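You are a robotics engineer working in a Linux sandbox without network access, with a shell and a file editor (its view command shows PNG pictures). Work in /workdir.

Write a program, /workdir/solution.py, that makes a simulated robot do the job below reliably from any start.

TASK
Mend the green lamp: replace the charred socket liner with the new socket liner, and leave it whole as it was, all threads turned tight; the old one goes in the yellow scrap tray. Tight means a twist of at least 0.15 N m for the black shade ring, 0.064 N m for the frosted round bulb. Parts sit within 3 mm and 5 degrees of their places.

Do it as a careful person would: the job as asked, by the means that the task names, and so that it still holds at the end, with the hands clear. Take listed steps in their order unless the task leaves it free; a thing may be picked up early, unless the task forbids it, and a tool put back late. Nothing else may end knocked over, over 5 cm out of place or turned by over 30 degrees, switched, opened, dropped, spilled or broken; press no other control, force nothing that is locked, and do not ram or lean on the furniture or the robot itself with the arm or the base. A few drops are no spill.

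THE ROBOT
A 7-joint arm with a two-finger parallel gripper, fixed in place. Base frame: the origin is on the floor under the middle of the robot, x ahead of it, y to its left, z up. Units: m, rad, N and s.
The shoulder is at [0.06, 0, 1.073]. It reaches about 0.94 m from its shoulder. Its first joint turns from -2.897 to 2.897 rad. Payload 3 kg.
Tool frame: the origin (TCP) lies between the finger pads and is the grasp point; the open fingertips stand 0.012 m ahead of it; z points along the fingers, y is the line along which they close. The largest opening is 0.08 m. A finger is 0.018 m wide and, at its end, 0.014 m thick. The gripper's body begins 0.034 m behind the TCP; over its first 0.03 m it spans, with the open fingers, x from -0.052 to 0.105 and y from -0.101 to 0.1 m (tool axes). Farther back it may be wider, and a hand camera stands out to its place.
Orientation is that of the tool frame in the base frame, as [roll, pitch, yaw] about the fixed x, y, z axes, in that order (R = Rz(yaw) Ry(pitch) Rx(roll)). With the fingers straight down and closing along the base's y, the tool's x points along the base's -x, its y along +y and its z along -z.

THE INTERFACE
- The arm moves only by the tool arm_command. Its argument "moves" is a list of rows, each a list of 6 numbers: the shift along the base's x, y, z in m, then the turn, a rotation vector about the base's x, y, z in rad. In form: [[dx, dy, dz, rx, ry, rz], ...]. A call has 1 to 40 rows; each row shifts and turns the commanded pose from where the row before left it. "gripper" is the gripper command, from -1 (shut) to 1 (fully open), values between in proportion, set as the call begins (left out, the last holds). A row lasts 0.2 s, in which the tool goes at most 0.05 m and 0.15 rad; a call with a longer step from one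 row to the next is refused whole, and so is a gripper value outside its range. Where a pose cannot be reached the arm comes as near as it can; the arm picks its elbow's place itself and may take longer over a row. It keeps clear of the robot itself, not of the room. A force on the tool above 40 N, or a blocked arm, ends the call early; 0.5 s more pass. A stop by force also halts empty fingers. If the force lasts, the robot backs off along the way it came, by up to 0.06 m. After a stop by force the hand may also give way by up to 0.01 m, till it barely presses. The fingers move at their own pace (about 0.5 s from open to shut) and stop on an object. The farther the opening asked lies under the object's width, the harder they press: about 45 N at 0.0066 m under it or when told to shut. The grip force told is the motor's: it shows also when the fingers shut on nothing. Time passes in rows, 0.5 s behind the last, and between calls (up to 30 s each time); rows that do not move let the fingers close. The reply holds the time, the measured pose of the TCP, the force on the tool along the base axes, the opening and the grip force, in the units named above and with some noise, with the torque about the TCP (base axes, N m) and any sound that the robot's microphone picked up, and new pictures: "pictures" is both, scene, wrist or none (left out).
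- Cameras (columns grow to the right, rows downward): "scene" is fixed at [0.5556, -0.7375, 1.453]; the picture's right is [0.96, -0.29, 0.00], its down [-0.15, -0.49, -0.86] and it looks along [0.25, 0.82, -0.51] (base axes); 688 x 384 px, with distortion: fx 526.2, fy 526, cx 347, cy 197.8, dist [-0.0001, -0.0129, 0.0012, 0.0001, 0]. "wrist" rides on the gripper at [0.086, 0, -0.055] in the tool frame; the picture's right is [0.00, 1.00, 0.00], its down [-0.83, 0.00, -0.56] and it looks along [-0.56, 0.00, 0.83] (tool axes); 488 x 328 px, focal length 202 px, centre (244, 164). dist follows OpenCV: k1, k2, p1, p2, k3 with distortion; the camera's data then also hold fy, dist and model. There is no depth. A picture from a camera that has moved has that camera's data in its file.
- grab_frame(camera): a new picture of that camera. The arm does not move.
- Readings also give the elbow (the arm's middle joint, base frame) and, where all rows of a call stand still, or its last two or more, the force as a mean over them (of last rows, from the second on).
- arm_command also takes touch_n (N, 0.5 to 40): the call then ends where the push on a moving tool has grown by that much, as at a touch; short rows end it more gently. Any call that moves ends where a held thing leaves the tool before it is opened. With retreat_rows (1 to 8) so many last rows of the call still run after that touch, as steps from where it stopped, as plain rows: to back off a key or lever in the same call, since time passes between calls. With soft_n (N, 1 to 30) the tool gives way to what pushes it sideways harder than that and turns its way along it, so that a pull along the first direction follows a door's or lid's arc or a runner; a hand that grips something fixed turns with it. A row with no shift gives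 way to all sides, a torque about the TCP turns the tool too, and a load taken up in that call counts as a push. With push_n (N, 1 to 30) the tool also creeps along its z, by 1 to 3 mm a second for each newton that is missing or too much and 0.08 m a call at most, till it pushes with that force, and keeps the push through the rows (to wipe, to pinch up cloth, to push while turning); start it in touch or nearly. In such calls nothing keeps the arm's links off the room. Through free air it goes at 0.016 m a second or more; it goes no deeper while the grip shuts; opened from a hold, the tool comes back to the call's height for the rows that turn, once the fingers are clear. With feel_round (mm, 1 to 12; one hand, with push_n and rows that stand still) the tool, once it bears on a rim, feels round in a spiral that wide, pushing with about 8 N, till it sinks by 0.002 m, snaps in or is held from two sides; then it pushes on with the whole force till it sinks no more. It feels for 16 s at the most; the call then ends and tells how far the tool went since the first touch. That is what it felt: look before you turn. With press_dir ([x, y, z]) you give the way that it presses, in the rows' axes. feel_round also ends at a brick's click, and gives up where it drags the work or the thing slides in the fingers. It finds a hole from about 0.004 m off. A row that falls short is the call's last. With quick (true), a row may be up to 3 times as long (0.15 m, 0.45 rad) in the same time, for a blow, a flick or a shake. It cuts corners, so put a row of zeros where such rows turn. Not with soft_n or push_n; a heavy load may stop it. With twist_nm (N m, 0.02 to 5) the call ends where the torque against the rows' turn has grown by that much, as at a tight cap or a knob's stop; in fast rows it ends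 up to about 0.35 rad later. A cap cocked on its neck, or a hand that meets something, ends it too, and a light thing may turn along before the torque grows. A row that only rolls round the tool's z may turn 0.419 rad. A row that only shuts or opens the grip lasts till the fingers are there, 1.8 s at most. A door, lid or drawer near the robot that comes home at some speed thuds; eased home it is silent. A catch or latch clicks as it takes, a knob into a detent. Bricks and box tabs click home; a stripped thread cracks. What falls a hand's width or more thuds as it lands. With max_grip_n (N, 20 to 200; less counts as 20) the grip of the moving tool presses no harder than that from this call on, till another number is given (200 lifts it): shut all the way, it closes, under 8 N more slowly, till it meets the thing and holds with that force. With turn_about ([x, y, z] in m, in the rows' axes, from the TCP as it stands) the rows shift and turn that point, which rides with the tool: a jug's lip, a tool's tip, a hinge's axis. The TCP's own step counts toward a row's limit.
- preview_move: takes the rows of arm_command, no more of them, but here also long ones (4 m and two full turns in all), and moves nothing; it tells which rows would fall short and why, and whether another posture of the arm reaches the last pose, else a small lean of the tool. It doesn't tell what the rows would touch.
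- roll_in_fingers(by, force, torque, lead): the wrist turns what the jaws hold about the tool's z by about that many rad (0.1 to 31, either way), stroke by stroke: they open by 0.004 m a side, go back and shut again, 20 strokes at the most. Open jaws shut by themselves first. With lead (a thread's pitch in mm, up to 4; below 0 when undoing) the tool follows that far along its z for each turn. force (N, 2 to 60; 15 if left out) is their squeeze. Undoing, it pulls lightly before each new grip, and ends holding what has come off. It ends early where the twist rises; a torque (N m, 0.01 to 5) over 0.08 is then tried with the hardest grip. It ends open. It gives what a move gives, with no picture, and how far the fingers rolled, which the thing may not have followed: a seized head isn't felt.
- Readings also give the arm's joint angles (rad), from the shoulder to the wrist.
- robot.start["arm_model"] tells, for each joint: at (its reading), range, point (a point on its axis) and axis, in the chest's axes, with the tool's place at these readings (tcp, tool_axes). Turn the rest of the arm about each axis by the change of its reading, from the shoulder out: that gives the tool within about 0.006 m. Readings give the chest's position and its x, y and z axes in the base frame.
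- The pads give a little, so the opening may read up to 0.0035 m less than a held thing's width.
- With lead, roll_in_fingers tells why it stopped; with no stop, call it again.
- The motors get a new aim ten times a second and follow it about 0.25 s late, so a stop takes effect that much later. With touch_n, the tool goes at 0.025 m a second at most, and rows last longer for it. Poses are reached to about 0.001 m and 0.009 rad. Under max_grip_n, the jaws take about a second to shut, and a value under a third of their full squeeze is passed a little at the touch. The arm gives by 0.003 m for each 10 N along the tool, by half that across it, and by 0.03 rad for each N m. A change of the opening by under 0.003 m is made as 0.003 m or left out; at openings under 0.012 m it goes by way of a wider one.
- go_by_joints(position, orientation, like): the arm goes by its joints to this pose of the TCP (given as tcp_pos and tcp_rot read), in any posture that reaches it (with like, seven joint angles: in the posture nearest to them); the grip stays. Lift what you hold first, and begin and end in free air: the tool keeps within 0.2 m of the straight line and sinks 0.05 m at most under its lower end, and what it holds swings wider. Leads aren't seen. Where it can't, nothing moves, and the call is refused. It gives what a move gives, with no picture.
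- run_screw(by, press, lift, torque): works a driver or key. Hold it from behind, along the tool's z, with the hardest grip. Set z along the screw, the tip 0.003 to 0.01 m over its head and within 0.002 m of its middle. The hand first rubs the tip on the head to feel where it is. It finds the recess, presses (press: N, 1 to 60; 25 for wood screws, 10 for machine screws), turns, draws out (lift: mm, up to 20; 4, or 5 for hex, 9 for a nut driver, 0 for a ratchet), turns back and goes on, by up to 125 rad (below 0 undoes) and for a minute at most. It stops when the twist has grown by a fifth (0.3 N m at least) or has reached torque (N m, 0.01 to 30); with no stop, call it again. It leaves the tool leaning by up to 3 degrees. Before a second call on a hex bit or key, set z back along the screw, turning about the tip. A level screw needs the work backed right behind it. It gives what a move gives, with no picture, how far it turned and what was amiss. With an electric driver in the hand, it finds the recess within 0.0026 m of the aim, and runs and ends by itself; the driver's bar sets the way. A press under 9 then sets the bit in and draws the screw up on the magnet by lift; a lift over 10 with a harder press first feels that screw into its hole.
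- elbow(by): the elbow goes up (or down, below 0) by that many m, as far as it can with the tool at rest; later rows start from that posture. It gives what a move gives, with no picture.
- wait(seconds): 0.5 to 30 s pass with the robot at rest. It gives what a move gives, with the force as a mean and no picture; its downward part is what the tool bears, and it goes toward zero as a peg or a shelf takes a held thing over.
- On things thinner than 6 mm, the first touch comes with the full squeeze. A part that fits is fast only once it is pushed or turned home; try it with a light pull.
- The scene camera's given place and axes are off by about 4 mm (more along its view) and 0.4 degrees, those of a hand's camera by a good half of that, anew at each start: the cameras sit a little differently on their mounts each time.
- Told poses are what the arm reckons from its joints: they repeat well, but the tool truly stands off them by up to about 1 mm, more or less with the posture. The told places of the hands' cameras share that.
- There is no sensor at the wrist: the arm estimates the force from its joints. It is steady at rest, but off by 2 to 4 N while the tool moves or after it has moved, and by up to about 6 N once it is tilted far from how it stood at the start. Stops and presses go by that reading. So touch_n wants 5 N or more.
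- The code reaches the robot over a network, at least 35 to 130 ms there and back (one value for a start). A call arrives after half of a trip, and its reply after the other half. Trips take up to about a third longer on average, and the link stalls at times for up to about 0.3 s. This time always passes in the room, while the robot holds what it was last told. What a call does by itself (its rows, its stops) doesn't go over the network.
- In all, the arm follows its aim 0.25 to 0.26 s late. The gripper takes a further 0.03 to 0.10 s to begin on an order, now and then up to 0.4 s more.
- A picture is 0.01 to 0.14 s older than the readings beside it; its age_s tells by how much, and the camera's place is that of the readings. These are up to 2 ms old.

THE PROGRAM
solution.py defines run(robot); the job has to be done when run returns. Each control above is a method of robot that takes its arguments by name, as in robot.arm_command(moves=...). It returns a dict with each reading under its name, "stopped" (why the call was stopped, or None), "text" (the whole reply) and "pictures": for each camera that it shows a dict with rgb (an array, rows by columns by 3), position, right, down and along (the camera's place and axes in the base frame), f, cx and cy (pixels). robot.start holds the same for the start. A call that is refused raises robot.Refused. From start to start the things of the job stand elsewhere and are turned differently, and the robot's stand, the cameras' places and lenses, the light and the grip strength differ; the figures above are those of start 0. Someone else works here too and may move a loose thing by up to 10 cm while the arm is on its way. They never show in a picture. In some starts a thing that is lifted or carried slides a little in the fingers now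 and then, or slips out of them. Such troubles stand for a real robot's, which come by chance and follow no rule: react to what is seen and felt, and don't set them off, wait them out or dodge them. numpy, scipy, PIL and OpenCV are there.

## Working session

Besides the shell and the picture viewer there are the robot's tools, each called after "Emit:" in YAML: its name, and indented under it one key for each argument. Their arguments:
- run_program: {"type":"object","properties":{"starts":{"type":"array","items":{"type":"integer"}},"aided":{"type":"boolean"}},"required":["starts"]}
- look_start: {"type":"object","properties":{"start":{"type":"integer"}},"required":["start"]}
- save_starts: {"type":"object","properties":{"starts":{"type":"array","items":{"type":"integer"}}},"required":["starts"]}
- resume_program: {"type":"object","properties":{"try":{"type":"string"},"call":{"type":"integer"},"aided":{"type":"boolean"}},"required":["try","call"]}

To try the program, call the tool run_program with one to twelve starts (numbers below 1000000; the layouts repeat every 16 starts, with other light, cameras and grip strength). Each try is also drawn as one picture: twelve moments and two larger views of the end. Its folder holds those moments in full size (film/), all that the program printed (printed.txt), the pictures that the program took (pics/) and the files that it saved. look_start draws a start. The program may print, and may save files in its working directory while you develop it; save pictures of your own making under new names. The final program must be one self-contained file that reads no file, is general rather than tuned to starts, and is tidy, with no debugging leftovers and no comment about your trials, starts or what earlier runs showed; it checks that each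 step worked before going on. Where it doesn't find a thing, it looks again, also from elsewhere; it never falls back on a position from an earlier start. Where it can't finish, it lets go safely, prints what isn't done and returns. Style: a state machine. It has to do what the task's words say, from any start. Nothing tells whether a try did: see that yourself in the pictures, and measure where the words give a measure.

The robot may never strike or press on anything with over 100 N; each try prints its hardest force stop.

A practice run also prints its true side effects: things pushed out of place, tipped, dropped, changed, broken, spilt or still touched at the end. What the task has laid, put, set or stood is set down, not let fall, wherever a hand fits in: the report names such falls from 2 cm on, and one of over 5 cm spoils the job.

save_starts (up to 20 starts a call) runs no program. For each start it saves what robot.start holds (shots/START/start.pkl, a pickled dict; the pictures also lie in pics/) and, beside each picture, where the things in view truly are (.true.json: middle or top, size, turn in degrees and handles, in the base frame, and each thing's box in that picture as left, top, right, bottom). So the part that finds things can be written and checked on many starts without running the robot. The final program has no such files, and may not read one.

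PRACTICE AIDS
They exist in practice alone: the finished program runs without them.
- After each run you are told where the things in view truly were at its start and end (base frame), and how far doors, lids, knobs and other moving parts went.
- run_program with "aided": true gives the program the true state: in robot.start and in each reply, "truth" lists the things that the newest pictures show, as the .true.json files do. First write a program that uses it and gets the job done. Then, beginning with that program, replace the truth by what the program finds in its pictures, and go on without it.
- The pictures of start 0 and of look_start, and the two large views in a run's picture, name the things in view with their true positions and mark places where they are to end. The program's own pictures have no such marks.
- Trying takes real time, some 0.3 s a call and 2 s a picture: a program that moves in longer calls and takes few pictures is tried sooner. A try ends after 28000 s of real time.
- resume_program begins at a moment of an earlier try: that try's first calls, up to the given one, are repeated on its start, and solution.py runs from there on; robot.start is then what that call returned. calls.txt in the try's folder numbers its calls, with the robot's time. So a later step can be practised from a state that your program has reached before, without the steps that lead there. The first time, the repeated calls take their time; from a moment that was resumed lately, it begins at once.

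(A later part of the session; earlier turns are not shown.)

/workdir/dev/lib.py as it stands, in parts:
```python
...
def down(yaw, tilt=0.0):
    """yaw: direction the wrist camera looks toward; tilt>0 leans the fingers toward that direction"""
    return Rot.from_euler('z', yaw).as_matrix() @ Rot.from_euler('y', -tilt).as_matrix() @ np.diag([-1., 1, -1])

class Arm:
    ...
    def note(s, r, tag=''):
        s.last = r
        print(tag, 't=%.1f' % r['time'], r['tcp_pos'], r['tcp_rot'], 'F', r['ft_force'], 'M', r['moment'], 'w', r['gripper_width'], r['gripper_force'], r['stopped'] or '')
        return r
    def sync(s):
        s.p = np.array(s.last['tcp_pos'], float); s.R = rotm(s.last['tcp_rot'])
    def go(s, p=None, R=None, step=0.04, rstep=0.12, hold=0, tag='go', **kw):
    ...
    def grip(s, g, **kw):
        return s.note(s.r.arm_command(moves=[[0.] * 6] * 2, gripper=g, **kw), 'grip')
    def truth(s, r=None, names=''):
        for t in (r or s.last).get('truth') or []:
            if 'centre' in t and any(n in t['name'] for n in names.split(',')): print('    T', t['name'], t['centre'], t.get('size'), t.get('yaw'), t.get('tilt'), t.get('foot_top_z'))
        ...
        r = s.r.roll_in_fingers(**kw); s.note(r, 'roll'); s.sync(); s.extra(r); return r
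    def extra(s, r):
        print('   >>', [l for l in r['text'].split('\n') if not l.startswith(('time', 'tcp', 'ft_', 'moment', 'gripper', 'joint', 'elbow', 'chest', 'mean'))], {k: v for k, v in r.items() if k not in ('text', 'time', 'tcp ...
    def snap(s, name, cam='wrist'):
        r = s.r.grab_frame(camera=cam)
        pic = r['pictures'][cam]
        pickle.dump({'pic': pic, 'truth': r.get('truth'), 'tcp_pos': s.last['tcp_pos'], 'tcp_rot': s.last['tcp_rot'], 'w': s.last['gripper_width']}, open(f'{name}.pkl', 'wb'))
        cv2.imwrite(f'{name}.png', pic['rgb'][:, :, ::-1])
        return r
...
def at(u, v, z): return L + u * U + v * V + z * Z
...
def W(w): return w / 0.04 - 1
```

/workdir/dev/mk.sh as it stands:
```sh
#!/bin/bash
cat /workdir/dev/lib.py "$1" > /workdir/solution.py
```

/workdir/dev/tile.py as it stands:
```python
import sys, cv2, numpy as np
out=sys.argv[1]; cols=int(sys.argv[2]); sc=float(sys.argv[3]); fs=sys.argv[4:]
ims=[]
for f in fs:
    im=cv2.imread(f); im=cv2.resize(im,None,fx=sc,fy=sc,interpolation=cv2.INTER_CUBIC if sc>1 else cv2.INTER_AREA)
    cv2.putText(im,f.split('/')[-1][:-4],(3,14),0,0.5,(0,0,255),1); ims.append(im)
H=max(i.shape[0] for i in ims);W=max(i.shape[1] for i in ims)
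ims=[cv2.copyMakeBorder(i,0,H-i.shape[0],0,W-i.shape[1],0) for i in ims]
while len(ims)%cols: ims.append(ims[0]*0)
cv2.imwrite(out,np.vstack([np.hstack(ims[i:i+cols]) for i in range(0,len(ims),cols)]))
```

```bash
cd /workdir; R=$(ls -d runs/* | tail -1); echo $R; cut -c1-120 $R/printed.txt | head -40; python3 dev/tile.py dev/v.png 3 1 $R/{parked2,cside,ctop,c88,cheld,ctray,kside,ktop,k88}.png; tail -1 $R/calls.txt
```

```text
runs/009_start0
go t=205.2 [0.4343, 0.4703, 0.9024] [3.141, 0.0, -2.36] F [3.0, 0.5, 0.7] M [-0.24, 0.32, -0.11] w 0.0345 45.0 
go t=206.4 [0.435, 0.4704, 0.7968] [3.138, -0.002, -2.358] F [2.3, 2.7, 3.0] M [-0.45, -0.07, -0.12] w 0.0345 44.6 
go t=207.4 [0.4348, 0.4701, 0.7969] [3.138, -0.004, -2.358] F [-0.2, 0.6, 3.0] M [-0.36, -0.07, -0.13] w 0.0345 45.1 sto
grip t=208.6 [0.4348, 0.4701, 0.7968] [3.138, -0.004, -2.358] F [0.4, 1.3, 1.7] M [-0.35, -0.1, -0.12] w 0.0595 0.1 
    T new socket liner [0.552, 0.433, 0.768] [0.029, 0.029, 0.035] 11.0 0 [0.751, 0.786]
    T green enamel shade [0.434, 0.469, 0.777] [0.126, 0.126, 0.028] -45.0 0 [0.763, 0.791]
    T brass socket shell [0.434, 0.469, 0.77] [0.046, 0.046, 0.039] -45.0 0 [0.751, 0.79]
    T black shade ring [0.434, 0.469, 0.772] [0.05, 0.05, 0.013] -45.0 0 [0.766, 0.779]
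    T charred socket liner [0.636, 0.297, 0.822] [0.029, 0.029, 0.035] -45.0 0 [0.805, 0.84]
go t=210.2 [0.4346, 0.4699, 0.8895] [3.138, -0.004, -2.358] F [0.4, 3.5, 2.0] M [-0.59, 0.04, -0.1] w 0.0595 0.1 
    T new socket liner [0.552, 0.433, 0.768] [0.029, 0.029, 0.035] 11.0 0 [0.751, 0.786]
    T green enamel shade [0.434, 0.469, 0.777] [0.126, 0.126, 0.028] -45.0 0 [0.763, 0.791]
    T brass socket shell [0.434, 0.469, 0.77] [0.046, 0.046, 0.039] -45.0 0 [0.751, 0.79]
    T black shade ring [0.434, 0.469, 0.772] [0.05, 0.05, 0.013] -45.0 0 [0.766, 0.779]
    T charred socket liner [0.636, 0.297, 0.822] [0.029, 0.029, 0.035] -45.0 0 [0.805, 0.84]
go t=212.2 [0.5865, 0.247, 0.8894] [3.136, -0.004, -2.356] F [1.9, 2.7, 1.2] M [-0.39, 0.07, -0.08] w 0.0595 0.1 
go t=214.0 [0.586, 0.2475, 0.8297] [-3.14, 0.403, -2.356] F [2.8, 1.9, 2.2] M [-0.44, 0.3, -0.1] w 0.0595 0.0 
go t=215.4 [0.5866, 0.2475, 0.8798] [-3.135, -0.002, -2.356] F [0.1, 3.3, 0.0] M [-0.48, 0.05, -0.06] w 0.0595 0.0 
go t=217.2 [0.6777, 0.3393, 0.8794] [-3.138, 0.002, -2.356] F [0.9, 0.3, 0.2] M [-0.14, -0.02, -0.05] w 0.0595 0.1 
go t=218.6 [0.6357, 0.2975, 0.8796] [-3.138, 0.003, -2.356] F [1.7, 0.6, -0.1] M [-0.22, 0.03, -0.2] w 0.0595 0.1 
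go t=220.0 [0.636, 0.297, 0.8283] [-3.138, 0.003, -2.356] F [1.0, 2.5, 1.5] M [-0.34, 0.1, -0.08] w 0.0595 0.1 
grip t=222.7 [0.6361, 0.2968, 0.8284] [-3.138, 0.003, -2.356] F [0.8, 2.7, 1.4] M [-0.35, 0.09, -0.09] w 0.0285 17.4 
    T new socket liner [0.552, 0.433, 0.768] [0.029, 0.029, 0.035] 11.0 0 [0.751, 0.786]
    T charred socket liner [0.636, 0.297, 0.823] [0.029, 0.029, 0.035] -45.0 1 [0.805, 0.841]
go t=223.9 [0.6362, 0.2968, 0.8312] [-3.138, 0.003, -2.356] F [1.2, 2.4, 0.8] M [-0.38, 0.04, -0.08] w 0.0285 17.5 
go t=225.0 [0.6363, 0.2968, 0.8346] [-3.138, 0.003, -2.356] F [1.1, 2.1, -1.0] M [-0.41, 0.02, -0.09] w 0.0285 17.6 
go t=226.2 [0.6361, 0.2968, 0.8383] [-3.138, 0.003, -2.356] F [2.1, 2.2, -0.4] M [-0.51, 0.08, -0.19] w 0.0285 18.1 
go t=228.3 [0.6364, 0.2975, 0.8894] [-3.138, 0.003, -2.356] F [1.3, -0.3, 1.1] M [-0.26, 0.02, -0.15] w 0.0285 17.4 
    T new socket liner [0.552, 0.433, 0.768] [0.029, 0.029, 0.035] 11.0 0 [0.751, 0.786]
    T charred socket liner [0.636, 0.298, 0.884] [0.029, 0.029, 0.035] -45.0 1 [0.867, 0.902]
go t=230.2 [0.783, 0.1352, 0.8891] [-3.14, 0.003, -2.356] F [0.8, 2.4, 0.6] M [-0.39, -0.03, -0.15] w 0.0285 17.5 
go t=231.5 [0.783, 0.1364, 0.7897] [-3.138, 0.003, -2.356] F [1.7, 1.9, 1.4] M [-0.39, 0.07, -0.2] w 0.0285 17.3 
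go t=232.8 [0.7831, 0.1354, 0.7875] [3.138, 0.0, -2.356] F [1.8, 0.9, 2.4] M [-0.22, 0.13, -0.08] w 0.0285 17.7 stopped 
grip t=233.9 [0.783, 0.1355, 0.7879] [3.142, 0.003, -2.356] F [2.4, 1.1, 2.6] M [-0.2, 0.27, -0.17] w 0.0495 0.0 
    T new socket liner [0.552, 0.433, 0.768] [0.029, 0.029, 0.035] 11.0 0 [0.751, 0.786]
    T charred socket liner [0.783, 0.136, 0.772] [0.029, 0.029, 0.035] -45.0 0 [0.755, 0.79]
go t=235.3 [0.7834, 0.1359, 0.8895] [-3.138, 0.004, -2.356] F [-0.5, 4.3, 0.1] M [-0.55, -0.17, -0.18] w 0.0495 0.1 
go t=237.1 [0.5858, 0.2474, 0.8897] [-3.135, 0.005, -2.358] F [1.4, 2.1, -0.5] M [-0.35, 0.08, 0.03] w 0.0495 0.1 
go t=238.8 [0.5866, 0.247, 0.8297] [-3.137, 0.403, -2.356] F [2.8, 2.1, 4.2] M [-0.68, 0.31, -0.19] w 0.0495 0.0 
go t=240.3 [0.5861, 0.2477, 0.8796] [-3.138, 0.0, -2.356] F [0.4, 2.4, 1.5] M [-0.45, -0.1, -0.02] w 0.0495 0.0 
118 243.5 s grab_frame
```

View /workdir/dev/v.png

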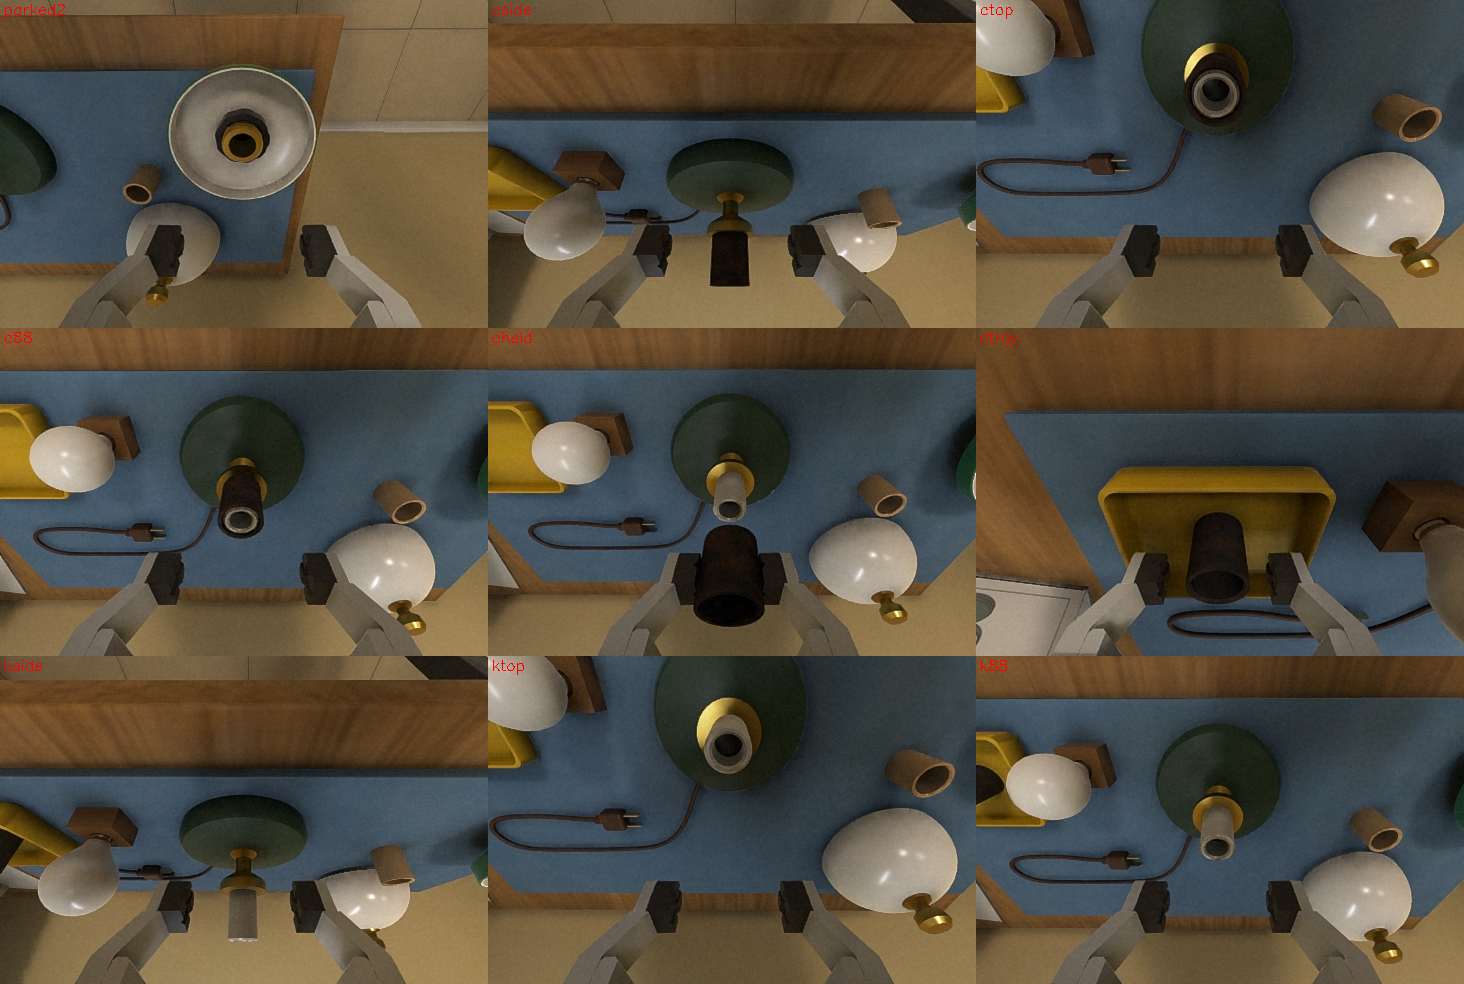

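```bash
cd /workdir; cat > dev/e7.py <<'E'
def run(robot):
    a = Arm(robot)
    for k in range(1, 9):
        a.go(at(-0.033 * k, -0.0025 * k, 0.902), down(Y), step=0.012, hold=1); a.extra(a.last); a.truth(a.snap(f'c{k}'), 'ring')
    for k in range(2):
        a.go(at(0, 0, 0.902), down(Y), step=0.04); a.extra(a.last); a.truth(a.snap(f'd{k}'), 'ring')
        a.go(at(-0.265, 0, 0.902), down(Y), step=0.04); a.extra(a.last); a.truth(a.snap(f'e{k}'), 'ring')
E
dev/mk.sh dev/e7.py
```

```text
(no output)
```

Emit:
resume_program:
  try: "runs/008_start0"
  call: 80
  aided: true

```text
start 0: the program ran to its end; ended at 223 s after 24 calls; force stops 0; side effects: lp shell is still touched; picture: runs/010_start0/film.png
truly, at the start (base frame, m): new socket liner middle [0.552, 0.433, 0.768], turned 11.0 degrees; green enamel shade middle [0.636, 0.297, 0.831], turned -45.0 degrees; opal lamp dome middle [0.636, 0.297, 0.886], turned -45.0 degrees; yellow scrap tray top [0.784, 0.136, 0.755], turned 45.0 degrees; yellow scrap tray middle [0.784, 0.136, 0.762], turned -45.0 degrees
truly, at the end (base frame, m): new socket liner middle [0.552, 0.433, 0.768], turned 11.0 degrees; green enamel shade middle [0.447, 0.485, 0.881], turned -45.0 degrees; opal lamp dome middle [0.615, 0.516, 0.798], turned -45.0 degrees; brass socket shell middle [0.447, 0.485, 0.874], turned -45.0 degrees; black shade ring middle [0.447, 0.485, 0.876], turned -45.0 degrees; frosted round bulb middle [0.7, 0.198, 0.789], turned 35.0 degrees; charred socket liner middle [0.636, 0.297, 0.822], turned -45.0 degrees; yellow scrap tray top [0.784, 0.136, 0.755], turned 45.0 degrees; green lamp base middle [0.636, 0.297, 0.795], turned -45.0 degrees; lamp repair board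 middle [0.682, 0.357, 0.754], turned -45.0 degrees; brown lamp plug middle [0.781, 0.282, 0.758], turned 45.0 degrees
-45.0 1 [0.87, 0.884]
go t=209.1 [0.535, 0.3828, 0.9021] [3.138, -0.001, -2.356] F [2.9, 0.0, -2.2] M [0.0, 0.05, -0.16] w 0.0345 45.1 
   >> [] {"joints allow a turn about the tool's z of": [2.269, -4.189]}
    T black shade ring [0.534, 0.382, 0.877] [0.05, 0.05, 0.013] -45.0 1 [0.87, 0.884]
go t=210.6 [0.5098, 0.405, 0.9025] [3.138, -0.001, -2.356] F [1.7, 0.8, 1.9] M [-0.22, 0.13, -0.04] w 0.0345 44.4 
   >> [] {"joints allow a turn about the tool's z of": [2.793, -4.189]}
    T black shade ring [0.509, 0.404, 0.877] [0.05, 0.05, 0.013] -45.0 1 [0.87, 0.884]
go t=212.0 [0.4847, 0.4266, 0.9022] [3.138, -0.001, -2.356] F [-0.8, 2.8, -1.0] M [-0.48, -0.29, -0.07] w 0.0345 44.7 
   >> [] {"joints allow a turn about the tool's z of": [2.094, -4.189]}
    T black shade ring [0.484, 0.426, 0.877] [0.05, 0.05, 0.013] -45.0 1 [0.87, 0.884]
go t=213.4 [0.4598, 0.4481, 0.9022] [3.138, -0.001, -2.356] F [0.6, 1.2, -1.1] M [-0.2, -0.06, 0.05] w 0.0345 44.8 
   >> [] {"joints allow a turn about the tool's z of": [2.094, -4.363]}
    T black shade ring [0.459, 0.447, 0.877] [0.05, 0.05, 0.013] -45.0 1 [0.87, 0.884]
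go t=214.9 [0.4338, 0.4692, 0.9023] [3.138, -0.001, -2.356] F [1.4, 1.9, 0.1] M [-0.33, -0.08, 0.09] w 0.0345 45.0 
   >> [] {"joints allow a turn about the tool's z of": [1.92, -4.363]}
    T black shade ring [0.433, 0.469, 0.877] [0.05, 0.05, 0.013] -45.0 1 [0.87, 0.884]
go t=217.1 [0.6359, 0.2968, 0.9025] [-3.138, 0.002, -2.363] F [0.0, 0.8, -0.2] M [-0.2, -0.04, -0.06] w 0.0345 44.6 
   >> [] {"joints allow a turn about the tool's z of": [2.967, -3.84]}
    T black shade ring [0.635, 0.296, 0.877] [0.05, 0.05, 0.013] -45.0 0 [0.871, 0.884]
go t=219.1 [0.4483, 0.4845, 0.9019] [3.14, -0.002, -2.358] F [1.4, 2.4, -0.1] M [-0.46, 0.05, -0.11] w 0.0345 45.4 
   >> [] {"joints allow a turn about the tool's z of": [2.443, -4.363]}
    T black shade ring [0.447, 0.484, 0.877] [0.05, 0.05, 0.013] -45.0 1 [0.87, 0.884]
go t=221.1 [0.6357, 0.2975, 0.9021] [-3.14, 0.002, -2.363] F [1.0, 1.5, -1.2] M [-0.25, 0.06, -0.19] w 0.0345 44.9 
   >> [] {"joints allow a turn about the tool's z of": [2.967, -3.84]}
    T black shade ring [0.635, 0.297, 0.877] [0.05, 0.05, 0.013] -45.0 0 [0.87, 0.884]
go t=223.1 [0.4478, 0.4851, 0.9015] [-3.141, -0.003, -2.358] F [0.1, 0.8, -0.1] M [-0.33, -0.11, -0.11] w 0.0345 44.9 
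   >> [] {"joints allow a turn about the tool's z of": [2.443, -4.363]}
    T black shade ring [0.447, 0.484, 0.876] [0.05, 0.05, 0.013] -45.0 1 [0.869, 0.883]
```

```bash
cd /workdir; R=runs/010_start0; grep -v ">>" $R/printed.txt | cut -c1-120  | head -8; python3 dev/tile.py dev/v.png 3 1 runs/008_start0/up2.png $R/{c1,c2}.png
```

```text
go t=204.8 [0.611, 0.3178, 0.902] [3.138, -0.001, -2.356] F [0.9, 0.6, -0.1] M [-0.15, 0.01, -0.02] w 0.0345 45.0 
    T black shade ring [0.61, 0.317, 0.877] [0.05, 0.05, 0.013] -45.0 1 [0.87, 0.884]
go t=206.3 [0.5852, 0.3397, 0.9023] [3.138, -0.001, -2.356] F [0.8, 2.7, -1.0] M [-0.28, -0.07, -0.05] w 0.0345 45.1 
    T black shade ring [0.584, 0.339, 0.877] [0.05, 0.05, 0.013] -45.0 1 [0.87, 0.884]
go t=207.7 [0.5606, 0.3619, 0.9025] [3.138, -0.001, -2.356] F [0.8, 2.6, 1.9] M [-0.35, -0.07, -0.01] w 0.0345 45.6 
    T black shade ring [0.56, 0.361, 0.877] [0.05, 0.05, 0.013] -45.0 1 [0.87, 0.884]
go t=209.1 [0.535, 0.3828, 0.9021] [3.138, -0.001, -2.356] F [2.9, 0.0, -2.2] M [0.0, 0.05, -0.16] w 0.0345 45.1 
    T black shade ring [0.534, 0.382, 0.877] [0.05, 0.05, 0.013] -45.0 1 [0.87, 0.884]
```

View /workdir/dev/v.png

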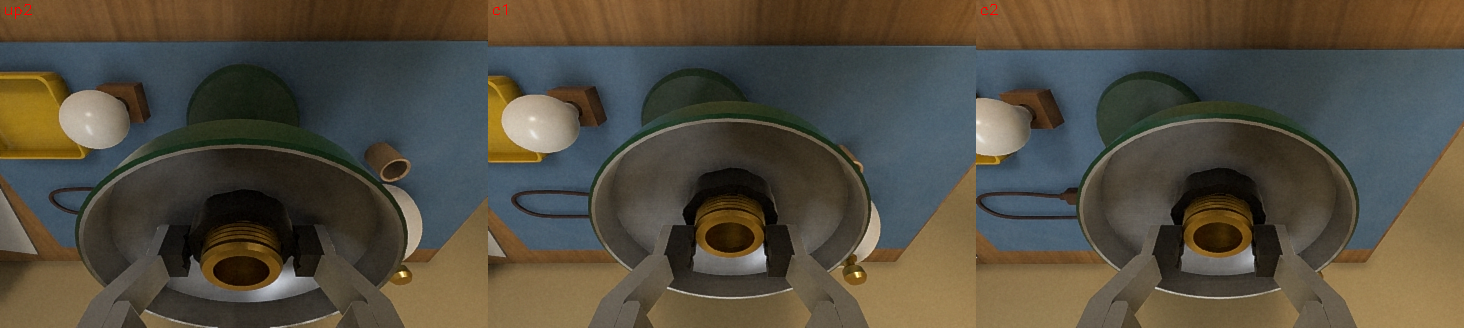

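```bash
cd /workdir; cat > dev/e8.py <<'E'
def run(robot):
    a = Arm(robot)
    N = 'shell,ring,shade,new'
    n = np.array([0.552, 0.433, 0])
    a.go(n + [0, 0, 0.88], down(Y))
    Y2 = Y - np.pi / 2
    a.go(n + [0, 0, 0.86], hold=2); a.snap('n86')
    a.go(n + [0, 0, 0.775], hold=2); a.snap('n77')
    a.grip(-1, max_grip_n=20); a.truth(a.snap('ng'), 'new')
    a.go(n + [0, 0, 0.88], step=0.03)
    a.go(at(0, 0, 0.88), step=0.03, hold=2); a.truth(a.snap('nh'), 'new')
    a.go(at(0, 0, 0.868), hold=2); a.truth(a.snap('nh2'), 'new')
    a.go(at(0, 0, 0.82), step=0.004, touch_n=6); a.extra(a.last); a.truth(a.snap('nh3'), 'new')
    a.grip(W(0.06)); a.truth(a.snap('nh4'), 'new')
    a.go(at(0, 0, 0.88), hold=2); a.snap('n88')
    s = np.array([0.4342, 0.4692, 0])
    a.go(s + [0, 0, 0.88])
    a.go(s + [0, 0, 0.7815], hold=2)
    a.grip(-1, max_grip_n=200); a.truth(a.snap('sg'), N)
    a.go(s + [0, 0, 0.885], step=0.03, hold=2); a.truth(a.snap('sh'), N)
    a.go(at(0, 0, 0.885), step=0.03, hold=2); a.truth(a.snap('sh2'), N)
    a.go(at(0, 0, 0.825), step=0.004, touch_n=6); a.extra(a.last); a.truth(a.snap('sh3'), N)
    for k in range(5):
        a.go(a.p - [0, 0, 0.002], hold=2); a.extra(a.last); a.truth(a.snap('sh4'), 'shell')
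        if a.last['ft_force'][2] > 25: break
E
dev/mk.sh dev/e8.py
```

```text
(no output)
```

Emit:
resume_program:
  try: "runs/009_start0"
  call: 118
  aided: true

```text
start 0: the program ran to its end; ended at 282 s after 38 calls; force stops 0; side effects: lp ring is still touched; picture: runs/011_start0/film.png
truly, at the start (base frame, m): new socket liner middle [0.552, 0.433, 0.768], turned 11.0 degrees; green enamel shade middle [0.636, 0.297, 0.831], turned -45.0 degrees; opal lamp dome middle [0.636, 0.297, 0.886], turned -45.0 degrees; yellow scrap tray top [0.784, 0.136, 0.755], turned 45.0 degrees; yellow scrap tray middle [0.784, 0.136, 0.762], turned -45.0 degrees
truly, at the end (base frame, m): new socket liner middle [0.636, 0.297, 0.822], turned 10.0 degrees; green enamel shade middle [0.637, 0.297, 0.832], turned -45.0 degrees; opal lamp dome middle [0.615, 0.516, 0.798], turned -45.0 degrees; brass socket shell middle [0.637, 0.297, 0.826], turned -45.0 degrees; black shade ring middle [0.637, 0.297, 0.828], turned -45.0 degrees; frosted round bulb middle [0.7, 0.198, 0.789], turned 35.0 degrees; charred socket liner middle [0.783, 0.136, 0.772], turned -45.0 degrees; yellow scrap tray top [0.784, 0.136, 0.755], turned 45.0 degrees; green lamp base middle [0.637, 0.297, 0.795], turned -45.0 degrees; lamp repair board middle [0.682, 0.357, 0.754], turned -45.0 degrees; brown lamp plug middle [0.781, 0.282, 0.758], turned 45.0 degrees; brown lamp cord middle [0.826, 0.265, 0.754]; yellow scrap tray middle [0.784, 0.136, 0.762], turned -45.0 degrees
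 3.0, 1.0] M [-0.49, 0.15, -0.05] w 0.049 45.4 stopped in row 15: the force on the tool changed by as much as was asked; the commanded pose now lies on the row's line, as far along as the tool got
   >> ["stopped in row 15: the force on the tool changed by as much as was asked; the commanded pose now lies on the row's line, as far along as the tool got"] {"joints allow a turn about the tool's z of": [2.967, -3.84], 'stopped in row 15': "the force on the tool changed by as much as was asked; the commanded pose now lies on the row's line, as far along as the tool got"}
    T new socket liner [0.636, 0.297, 0.822] [0.029, 0.029, 0.035] 10.0 0 [0.805, 0.84]
    T green enamel shade [0.636, 0.297, 0.832] [0.126, 0.126, 0.028] -45.0 0 [0.818, 0.846]
    T brass socket shell [0.636, 0.297, 0.826] [0.046, 0.046, 0.039] -45.0 0 [0.806, 0.845]
    T black shade ring [0.636, 0.297, 0.828] [0.05, 0.05, 0.013] -45.0 0 [0.821, 0.834]
go t=276.8 [0.6363, 0.2965, 0.8376] [-3.14, -0.004, -2.354] F [0.7, 2.5, 4.6] M [-0.51, 0.18, -0.06] w 0.049 44.8 
   >> [] {'mean force': [0.57, 2.39, 4.51], "joints allow a turn about the tool's z of": [2.967, -3.84]}
    T brass socket shell [0.636, 0.297, 0.826] [0.046, 0.046, 0.039] -45.0 0 [0.806, 0.845]
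go t=278.0 [0.6361, 0.2964, 0.8375] [-3.138, 0.0, -2.354] F [1.9, 2.9, 7.4] M [-0.47, 0.17, -0.09] w 0.049 44.5 
   >> [] {'mean force': [1.99, 3.01, 7.28], "joints allow a turn about the tool's z of": [2.967, -3.84]}
    T brass socket shell [0.636, 0.297, 0.826] [0.046, 0.046, 0.039] -45.0 0 [0.806, 0.845]
go t=279.2 [0.6364, 0.2967, 0.8376] [-3.138, 0.0, -2.354] F [1.6, 0.8, 12.8] M [-0.32, 0.25, -0.09] w 0.049 45.1 
   >> [] {'mean force': [1.22, 0.54, 12.53], "joints allow a turn about the tool's z of": [2.967, -3.84]}
    T brass socket shell [0.637, 0.297, 0.826] [0.046, 0.046, 0.039] -45.0 0 [0.806, 0.845]
go t=280.5 [0.6365, 0.2968, 0.8375] [-3.138, 0.002, -2.354] F [0.4, 0.1, 16.7] M [-0.34, 0.28, -0.08] w 0.049 45.2 
   >> [] {'mean force': [0.42, 0.15, 16.36], "joints allow a turn about the tool's z of": [2.967, -3.84]}
    T brass socket shell [0.637, 0.297, 0.826] [0.046, 0.046, 0.039] -45.0 0 [0.806, 0.845]
go t=281.7 [0.6366, 0.2969, 0.8375] [-3.138, 0.002, -2.354] F [-0.5, -0.3, 18.6] M [-0.37, 0.29, -0.08] w 0.049 44.9 
   >> [] {'mean force': [-0.54, -0.34, 18.68], "joints allow a turn about the tool's z of": [2.967, -3.84]}
    T brass socket shell [0.637, 0.297, 0.826] [0.046, 0.046, 0.039] -45.0 0 [0.806, 0.845]
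```

```bash
cd /workdir; R=$(ls -d runs/* | tail -1); echo $R; cut -c1-120 $R/printed.txt | head -36; python3 dev/tile.py dev/v.png 3 1 $R/{n86,ng,nh2,n88,sh2,sh4}.png; tail -1 $R/calls.txt
```

```text
runs/011_start0
go t=245.0 [0.5513, 0.4329, 0.8798] [-3.142, -0.003, -2.353] F [1.5, 0.4, -0.2] M [-0.21, -0.06, -0.06] w 0.0498 0.1 
go t=246.1 [0.5523, 0.4323, 0.8604] [-3.14, -0.003, -2.354] F [0.6, 2.3, 0.8] M [-0.37, -0.06, -0.13] w 0.0498 0.1 
go t=247.8 [0.5514, 0.4328, 0.7751] [-3.14, -0.003, -2.354] F [1.9, 3.8, 1.9] M [-0.59, 0.0, -0.12] w 0.0498 0.1 
grip t=250.0 [0.5523, 0.4328, 0.7756] [-3.14, -0.003, -2.354] F [2.2, 1.9, 0.8] M [-0.44, 0.02, -0.09] w 0.028 17.5 
    T new socket liner [0.553, 0.433, 0.769] [0.029, 0.029, 0.035] 10.0 1 [0.751, 0.787]
go t=251.4 [0.5516, 0.4319, 0.8798] [-3.14, -0.003, -2.356] F [0.6, 2.2, 0.0] M [-0.33, -0.14, -0.06] w 0.028 16.9 
go t=253.6 [0.6363, 0.2964, 0.88] [-3.14, -0.004, -2.354] F [0.6, 2.6, 1.1] M [-0.39, 0.0, -0.1] w 0.028 17.0 
    T new socket liner [0.637, 0.297, 0.874] [0.029, 0.029, 0.035] 10.0 1 [0.856, 0.892]
go t=254.8 [0.6358, 0.2966, 0.8677] [-3.14, -0.004, -2.354] F [1.0, 2.1, 1.4] M [-0.44, -0.02, -0.11] w 0.028 17.1 
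    T new socket liner [0.636, 0.297, 0.861] [0.029, 0.029, 0.035] 10.0 1 [0.844, 0.879]
go t=257.9 [0.6362, 0.2964, 0.8287] [-3.14, -0.004, -2.354] F [-0.2, 2.7, 3.0] M [-0.53, 0.05, -0.07] w 0.0285 18.8 stop
   >> ["stopped in row 12: the force on the tool changed by as much as was asked; the commanded pose now lies on the row
    T new socket liner [0.637, 0.297, 0.823] [0.029, 0.029, 0.035] 10.0 1 [0.805, 0.84]
grip t=259.2 [0.6363, 0.2963, 0.8286] [-3.14, -0.004, -2.354] F [-0.2, 2.8, 2.5] M [-0.52, 0.03, -0.06] w 0.0605 0.0 
    T new socket liner [0.637, 0.297, 0.822] [0.029, 0.029, 0.035] 10.0 0 [0.805, 0.84]
go t=260.6 [0.6355, 0.2966, 0.8802] [-3.14, -0.004, -2.354] F [0.5, 0.4, 0.9] M [-0.16, -0.03, -0.22] w 0.0605 0.0 
go t=263.4 [0.4339, 0.4688, 0.8802] [-3.14, -0.004, -2.354] F [1.9, 0.2, 1.4] M [-0.14, 0.18, -0.13] w 0.0605 0.0 
go t=265.7 [0.4335, 0.4688, 0.782] [-3.14, -0.004, -2.354] F [0.5, 2.6, 0.4] M [-0.45, -0.14, -0.25] w 0.0605 0.0 
grip t=267.3 [0.4339, 0.4688, 0.7821] [-3.14, -0.004, -2.354] F [1.4, 2.2, 1.0] M [-0.43, -0.1, -0.2] w 0.049 45.0 
    T new socket liner [0.637, 0.297, 0.822] [0.029, 0.029, 0.035] 10.0 0 [0.805, 0.84]
    T green enamel shade [0.434, 0.469, 0.777] [0.126, 0.126, 0.028] -45.0 0 [0.763, 0.791]
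    T brass socket shell [0.434, 0.469, 0.771] [0.046, 0.046, 0.039] -45.0 0 [0.751, 0.79]
    T black shade ring [0.434, 0.469, 0.772] [0.05, 0.05, 0.013] -45.0 0 [0.766, 0.779]
go t=269.2 [0.434, 0.4687, 0.8857] [-3.14, -0.004, -2.354] F [2.0, 1.6, 0.6] M [-0.3, 0.13, -0.15] w 0.049 45.3 
    T new socket liner [0.637, 0.297, 0.822] [0.029, 0.029, 0.035] 10.0 0 [0.805, 0.84]
    T green enamel shade [0.434, 0.469, 0.88] [0.126, 0.126, 0.028] -45.0 0 [0.866, 0.894]
    T brass socket shell [0.434, 0.469, 0.874] [0.046, 0.046, 0.039] -45.0 0 [0.854, 0.893]
    T black shade ring [0.434, 0.469, 0.876] [0.05, 0.05, 0.013] -45.0 0 [0.869, 0.882]
go t=272.0 [0.6351, 0.2964, 0.8856] [-3.14, -0.004, -2.354] F [1.2, 2.2, 0.7] M [-0.42, -0.08, -0.13] w 0.049 45.0 
    T new socket liner [0.637, 0.297, 0.822] [0.029, 0.029, 0.035] 10.0 0 [0.805, 0.84]
    T green enamel shade [0.635, 0.297, 0.88] [0.126, 0.126, 0.028] -45.0 0 [0.866, 0.894]
    T brass socket shell [0.635, 0.297, 0.874] [0.046, 0.046, 0.039] -45.0 0 [0.854, 0.893]
    T black shade ring [0.635, 0.297, 0.876] [0.05, 0.05, 0.013] -45.0 0 [0.869, 0.882]
go t=275.5 [0.6361, 0.2964, 0.8377] [-3.14, -0.004, -2.354] F [1.3, 3.0, 1.0] M [-0.49, 0.15, -0.05] w 0.049 45.4 stoppe
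   >> ["stopped in row 15: the force on the tool changed by as much as was asked; the commanded pose now lies on the row
    T new socket liner [0.636, 0.297, 0.822] [0.029, 0.029, 0.035] 10.0 0 [0.805, 0.84]
156 281.8 s grab_frame
```

View /workdir/dev/v.png

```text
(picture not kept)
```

```bash
cd /workdir; python3 - <<'E'
s=open('dev/lib.py').read()
i=s.index("    def extra"); j=s.index("\n",s.index("print('   >>'"))
s=s[:i]+'''    def extra(s, r):
        x = [l for l in r['text'].split('\\n') if not l.startswith(('time', 'tcp', 'ft_', 'moment', 'gripper', 'joint', 'elbow', 'chest', 'mean', 'stopped in row'))]
        if x: print('   >>', x)
    def cmd(s, tag, moves, **kw):
        r = s.note(s.r.arm_command(moves=[[float(x) for x in m] for m in moves], **kw), tag); s.extra(r); return r'''+s[j:]
s=s.replace("r['stopped'] or '')","(r['stopped'] or '')[:110])")
open('dev/lib.py','w').write(s)
E
cat > dev/e9.py <<'E'
def run(robot):
    a = Arm(robot)
    N = 'shell,ring,base'
    for k in range(4):
        a.cmd('push', [[0, 0, -0.0015, 0, 0, 0]] + [[0] * 6] * 2); a.truth(a.snap('sh4'), 'shell')
        if a.last['ft_force'][2] > 30: break
    a.cmd('back', [[0, 0, 0.005, 0, 0, 0]] * 2 + [[0] * 6] * 2); a.truth(a.snap('sh5'), N)
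    for k in range(5):
        a.cmd('tw', [[0, 0, 0, 0, 0, -0.02]] + [[0] * 6] * 2); a.truth(a.snap('sh6'), N)
E
dev/mk.sh dev/e9.py
```

```text
(no output)
```

Emit:
resume_program:
  try: "runs/011_start0"
  call: 156
  aided: true

```text
start 0: the program ran to its end; ended at 294 s after 20 calls; force stops 0; side effects: lp ring is still touched; picture: runs/012_start0/film.png
truly, at the start (base frame, m): new socket liner middle [0.552, 0.433, 0.768], turned 11.0 degrees; green enamel shade middle [0.636, 0.297, 0.831], turned -45.0 degrees; opal lamp dome middle [0.636, 0.297, 0.886], turned -45.0 degrees; yellow scrap tray top [0.784, 0.136, 0.755], turned 45.0 degrees; yellow scrap tray middle [0.784, 0.136, 0.762], turned -45.0 degrees
truly, at the end (base frame, m): new socket liner middle [0.637, 0.297, 0.822], turned 10.0 degrees; green enamel shade middle [0.637, 0.297, 0.831], turned -49.0 degrees; opal lamp dome middle [0.615, 0.516, 0.798], turned -45.0 degrees; brass socket shell middle [0.637, 0.297, 0.825], turned -49.0 degrees; black shade ring middle [0.637, 0.297, 0.827], turned -51.0 degrees; frosted round bulb middle [0.7, 0.198, 0.789], turned 35.0 degrees; charred socket liner middle [0.783, 0.136, 0.772], turned -45.0 degrees; yellow scrap tray top [0.784, 0.136, 0.755], turned 45.0 degrees; green lamp base middle [0.637, 0.297, 0.795], turned -45.0 degrees; lamp repair board middle [0.682, 0.357, 0.754], turned -45.0 degrees; brown lamp plug middle [0.781, 0.282, 0.758], turned 45.0 degrees; brown lamp cord middle [0.827, 0.265, 0.754]; yellow scrap tray middle [0.784, 0.136, 0.762], turned -45.0 degrees
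6369, 0.2967, 0.8364] [-3.136, 0.004, -2.354] F [-5.5, -1.8, 28.4] M [-0.42, 0.25, -0.09] w 0.049 44.9 
    T brass socket shell [0.637, 0.297, 0.825] [0.046, 0.046, 0.039] -45.0 0 [0.805, 0.844]
back t=288.1 [0.6369, 0.2967, 0.8364] [-3.135, 0.003, -2.354] F [1.1, 2.0, 10.8] M [-0.37, 0.01, -0.08] w 0.049 44.6 
    T brass socket shell [0.637, 0.297, 0.825] [0.046, 0.046, 0.039] -45.0 0 [0.805, 0.844]
    T black shade ring [0.637, 0.297, 0.827] [0.05, 0.05, 0.013] -45.0 0 [0.82, 0.833]
    T green lamp base [0.637, 0.297, 0.795] [0.116, 0.116, 0.088] -45.0 0 [0.751, 0.839]
tw t=289.3 [0.6368, 0.2967, 0.8365] [-3.135, 0.003, -2.37] F [2.2, 2.4, 10.1] M [-0.56, 0.1, -0.05] w 0.049 45.0 
    T brass socket shell [0.637, 0.297, 0.825] [0.046, 0.046, 0.039] -45.0 0 [0.805, 0.844]
    T black shade ring [0.637, 0.297, 0.827] [0.05, 0.05, 0.013] -46.0 0 [0.82, 0.833]
    T green lamp base [0.637, 0.297, 0.795] [0.116, 0.116, 0.088] -45.0 0 [0.751, 0.839]
tw t=290.5 [0.6368, 0.2967, 0.8364] [-3.134, 0.004, -2.391] F [2.7, 1.7, 10.6] M [-0.47, 0.11, -0.02] w 0.049 45.2 
    T brass socket shell [0.637, 0.297, 0.825] [0.046, 0.046, 0.039] -46.0 0 [0.805, 0.844]
    T black shade ring [0.637, 0.297, 0.827] [0.05, 0.05, 0.013] -47.0 0 [0.82, 0.833]
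    T green lamp base [0.637, 0.297, 0.795] [0.116, 0.116, 0.088] -45.0 0 [0.751, 0.839]
tw t=291.8 [0.6368, 0.2967, 0.8364] [-3.135, 0.004, -2.411] F [2.5, 2.3, 10.2] M [-0.51, 0.06, -0.01] w 0.049 45.1 
    T brass socket shell [0.637, 0.297, 0.825] [0.046, 0.046, 0.039] -47.0 0 [0.805, 0.844]
    T black shade ring [0.637, 0.297, 0.827] [0.05, 0.05, 0.013] -48.0 0 [0.82, 0.833]
    T green lamp base [0.637, 0.297, 0.795] [0.116, 0.116, 0.088] -45.0 0 [0.751, 0.839]
tw t=293.0 [0.6368, 0.2967, 0.8364] [-3.135, 0.003, -2.431] F [2.6, 2.6, 9.9] M [-0.55, 0.07, -0.06] w 0.049 45.0 
    T brass socket shell [0.637, 0.297, 0.825] [0.046, 0.046, 0.039] -48.0 0 [0.805, 0.844]
    T black shade ring [0.637, 0.297, 0.827] [0.05, 0.05, 0.013] -50.0 0 [0.82, 0.833]
    T green lamp base [0.637, 0.297, 0.795] [0.116, 0.116, 0.088] -45.0 0 [0.751, 0.839]
tw t=294.2 [0.6368, 0.2967, 0.8364] [-3.135, 0.003, -2.454] F [0.5, 1.9, 11.1] M [-0.49, -0.18, -0.03] w 0.049 44.7 
    T brass socket shell [0.637, 0.297, 0.825] [0.046, 0.046, 0.039] -49.0 0 [0.805, 0.844]
    T black shade ring [0.637, 0.297, 0.827] [0.05, 0.05, 0.013] -51.0 0 [0.82, 0.833]
    T green lamp base [0.637, 0.297, 0.795] [0.116, 0.116, 0.088] -45.0 0 [0.751, 0.839]
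```

```bash
cd /workdir; R=$(ls -d runs/* | tail -1); echo $R; cut -c1-120 $R/printed.txt | head -20; tail -1 $R/calls.txt
```

```text
runs/012_start0
push t=282.9 [0.6367, 0.2966, 0.8364] [-3.138, 0.002, -2.354] F [-3.4, -0.6, 21.1] M [-0.37, 0.23, -0.11] w 0.049 45.2 
   >> ['heard: snap']
    T brass socket shell [0.637, 0.297, 0.825] [0.046, 0.046, 0.039] -45.0 0 [0.805, 0.844]
push t=284.2 [0.6367, 0.2966, 0.8364] [-3.136, 0.004, -2.354] F [-3.2, -0.4, 22.6] M [-0.42, 0.18, -0.1] w 0.049 45.1 
    T brass socket shell [0.637, 0.297, 0.825] [0.046, 0.046, 0.039] -45.0 0 [0.805, 0.844]
push t=285.4 [0.6368, 0.2967, 0.8364] [-3.136, 0.004, -2.354] F [-4.7, -1.2, 26.6] M [-0.42, 0.22, -0.09] w 0.049 45.0 
    T brass socket shell [0.637, 0.297, 0.825] [0.046, 0.046, 0.039] -45.0 0 [0.805, 0.844]
push t=286.6 [0.6369, 0.2967, 0.8364] [-3.136, 0.004, -2.354] F [-5.5, -1.8, 28.4] M [-0.42, 0.25, -0.09] w 0.049 44.9 
    T brass socket shell [0.637, 0.297, 0.825] [0.046, 0.046, 0.039] -45.0 0 [0.805, 0.844]
back t=288.1 [0.6369, 0.2967, 0.8364] [-3.135, 0.003, -2.354] F [1.1, 2.0, 10.8] M [-0.37, 0.01, -0.08] w 0.049 44.6 
    T brass socket shell [0.637, 0.297, 0.825] [0.046, 0.046, 0.039] -45.0 0 [0.805, 0.844]
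    T black shade ring [0.637, 0.297, 0.827] [0.05, 0.05, 0.013] -45.0 0 [0.82, 0.833]
    T green lamp base [0.637, 0.297, 0.795] [0.116, 0.116, 0.088] -45.0 0 [0.751, 0.839]
tw t=289.3 [0.6368, 0.2967, 0.8365] [-3.135, 0.003, -2.37] F [2.2, 2.4, 10.1] M [-0.56, 0.1, -0.05] w 0.049 45.0 
    T brass socket shell [0.637, 0.297, 0.825] [0.046, 0.046, 0.039] -45.0 0 [0.805, 0.844]
    T black shade ring [0.637, 0.297, 0.827] [0.05, 0.05, 0.013] -46.0 0 [0.82, 0.833]
    T green lamp base [0.637, 0.297, 0.795] [0.116, 0.116, 0.088] -45.0 0 [0.751, 0.839]
tw t=290.5 [0.6368, 0.2967, 0.8364] [-3.134, 0.004, -2.391] F [2.7, 1.7, 10.6] M [-0.47, 0.11, -0.02] w 0.049 45.2 
    T brass socket shell [0.637, 0.297, 0.825] [0.046, 0.046, 0.039] -46.0 0 [0.805, 0.844]
    T black shade ring [0.637, 0.297, 0.827] [0.05, 0.05, 0.013] -47.0 0 [0.82, 0.833]
176 294.3 s grab_frame
```

```bash
cd /workdir; cat > dev/e10.py <<'E'
def run(robot):
    a = Arm(robot)
    def yw():
        r = robot.grab_frame(camera='wrist')
        return {t['name'].split()[-1]: (t['yaw'], t['centre']) for t in r['truth'] if t['name'].split()[-1] in ('ring', 'shell', 'base')}
    def seq(tag, d, n, look=True):
        out = []
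        for k in range(n):
            r = robot.arm_command(moves=[[0, 0, 0, 0, 0, d]] + [[0.] * 6] * 2); out.append(r['moment'][2])
        print(tag, out, np.round(np.mean(out), 3), r['tcp_rot'], r['ft_force'], yw() if look else '')
    a.grip(W(0.06)); a.sync()
    a.cmd('up', [[0, 0, 0.002, 0, 0, 0], [0] * 6])
    seq('free+', 0.04, 8); seq('free-', -0.04, 8); seq('free+', 0.04, 8); seq('free-', -0.04, 8)
    a.grip(-1)
    seq('tight', -0.04, 8); seq('tight', -0.04, 8)
    for tw in (0.1, 0.15, 0.2, 0.3):
        a.grip(W(0.06)); a.cmd('b', [[0, 0, 0, 0, 0, 0.26]] * 2); a.grip(-1)
        a.cmd('tw%g' % tw, [[0, 0, 0, 0, 0, -0.03]] * 15, twist_nm=tw); print(yw())
    a.grip(W(0.06)); a.grip(-1)
    seq('undo', 0.02, 8); seq('undo', 0.04, 8); seq('undo', 0.04, 8); seq('undo', 0.04, 8)
    seq('redo', -0.04, 8); seq('redo', -0.04, 8); seq('redo', -0.04, 8); seq('redo', -0.04, 8); seq('redo', -0.04, 8)
E
dev/mk.sh dev/e10.py
```

```text
(no output)
```

Emit:
resume_program:
  try: "runs/012_start0"
  call: 166
  aided: true

```text
start 0: the program ran to its end; ended at 453 s after 160 calls; force stops 0; side effects: lp ring is still touched; picture: runs/013_start0/film.png
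truly, at the start (base frame, m): new socket liner middle [0.552, 0.433, 0.768], turned 11.0 degrees; green enamel shade middle [0.636, 0.297, 0.831], turned -45.0 degrees; opal lamp dome middle [0.636, 0.297, 0.886], turned -45.0 degrees; yellow scrap tray top [0.784, 0.136, 0.755], turned 45.0 degrees; yellow scrap tray middle [0.784, 0.136, 0.762], turned -45.0 degrees
truly, at the end (base frame, m): new socket liner middle [0.636, 0.296, 0.822], turned 10.0 degrees; green enamel shade middle [0.637, 0.296, 0.831], turned -103.0 degrees; brass socket shell middle [0.637, 0.296, 0.825], turned -103.0 degrees; black shade ring middle [0.637, 0.296, 0.827], turned -113.0 degrees; frosted round bulb middle [0.7, 0.198, 0.789], turned 35.0 degrees; charred socket liner middle [0.783, 0.136, 0.772], turned -45.0 degrees; yellow scrap tray top [0.784, 0.136, 0.755], turned 45.0 degrees; green lamp base middle [0.637, 0.296, 0.795], turned -45.0 degrees; lamp repair board middle [0.682, 0.357, 0.754], turned -45.0 degrees; brown lamp plug middle [0.781, 0.282, 0.758], turned 45.0 degrees; brown lamp cord middle [0.827, 0.265, 0.754]; yellow scrap tray middle [0.784, 0.136, 0.762], turned -45.0 degrees
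 torque grew by the amount asked; the commanded pose is now the measured one
{'shell': (-77.0, [0.637, 0.296, 0.825]), 'ring': (-86.0, [0.637, 0.296, 0.827]), 'base': (-45.0, [0.637, 0.296, 0.795])}
grip t=367.4 [0.6371, 0.2961, 0.8347] [3.138, -0.009, -0.979] F [1.0, 1.3, 1.5] M [-0.28, 0.01, -0.04] w 0.06 0.1 
grip t=369.1 [0.637, 0.2961, 0.8347] [3.138, -0.009, -0.979] F [1.0, 1.2, 1.6] M [-0.27, 0.01, -0.05] w 0.049 44.7 
undo [-0.09, -0.09, -0.07, -0.05, -0.08, -0.06, -0.12, -0.13] -0.086 [3.138, -0.009, -0.819] [3.8, 3.1, 1.6] {'shell': (-68.0, [0.637, 0.296, 0.825]), 'ring': (-76.0, [0.637, 0.296, 0.827]), 'base': (-45.0, [0.637, 0.296, 0.795])}
undo [-0.14, -0.07, -0.11, -0.18, -0.16, -0.21, -0.14, -0.22] -0.154 [3.138, -0.009, -0.494] [2.6, 2.7, 1.6] {'shell': (-52.0, [0.637, 0.296, 0.825]), 'ring': (-58.0, [0.637, 0.296, 0.827]), 'base': (-45.0, [0.637, 0.296, 0.795])}
undo [-0.18, -0.14, -0.09, -0.08, -0.08, -0.08, -0.07, -0.06] -0.098 [3.138, -0.009, -0.174] [1.3, 3.2, 0.8] {'shell': (-40.0, [0.637, 0.296, 0.825]), 'ring': (-40.0, [0.637, 0.296, 0.827]), 'base': (-45.0, [0.637, 0.296, 0.795])}
undo [-0.11, -0.14, -0.07, -0.09, 0.04, 0.02, -0.01, -0.02] -0.048 [3.138, -0.009, 0.143] [1.1, 1.4, 0.6] {'shell': (-40.0, [0.637, 0.296, 0.825]), 'ring': (-21.0, [0.637, 0.296, 0.827]), 'base': (-45.0, [0.637, 0.296, 0.795])}
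redo [-0.09, -0.09, -0.12, -0.14, -0.18, -0.15, -0.04, -0.09] -0.112 [3.138, -0.009, -0.171] [1.0, 3.2, 1.0] {'shell': (-40.0, [0.637, 0.296, 0.825]), 'ring': (-39.0, [0.637, 0.296, 0.827]), 'base': (-45.0, [0.637, 0.296, 0.795])}
redo [-0.07, -0.06, -0.14, -0.17, -0.1, -0.1, -0.14, -0.11] -0.111 [3.138, -0.009, -0.492] [2.9, 3.5, 2.9] {'shell': (-52.0, [0.637, 0.296, 0.825]), 'ring': (-58.0, [0.637, 0.296, 0.827]), 'base': (-45.0, [0.637, 0.296, 0.795])}
redo [-0.13, 0.01, -0.09, -0.17, -0.16, -0.13, -0.17, -0.16] -0.125 [3.138, -0.009, -0.81] [0.9, 1.8, 1.3] {'shell': (-68.0, [0.637, 0.296, 0.825]), 'ring': (-76.0, [0.637, 0.296, 0.827]), 'base': (-45.0, [0.637, 0.296, 0.795])}
redo [-0.17, -0.2, -0.14, -0.12, -0.11, -0.09, -0.01, 0.01] -0.104 [3.138, -0.009, -1.131] [2.3, 1.9, 1.1] {'shell': (-86.0, [0.637, 0.296, 0.825]), 'ring': (-94.0, [0.637, 0.296, 0.827]), 'base': (-45.0, [0.637, 0.296, 0.795])}
redo [-0.07, -0.15, -0.2, -0.2, -0.15, -0.14, -0.15, -0.13] -0.149 [3.138, -0.009, -1.452] [0.5, 1.7, 1.0] {'shell': (-103.0, [0.637, 0.296, 0.825]), 'ring': (-113.0, [0.637, 0.296, 0.827]), 'base': (-45.0, [0.637, 0.296, 0.795])}
```

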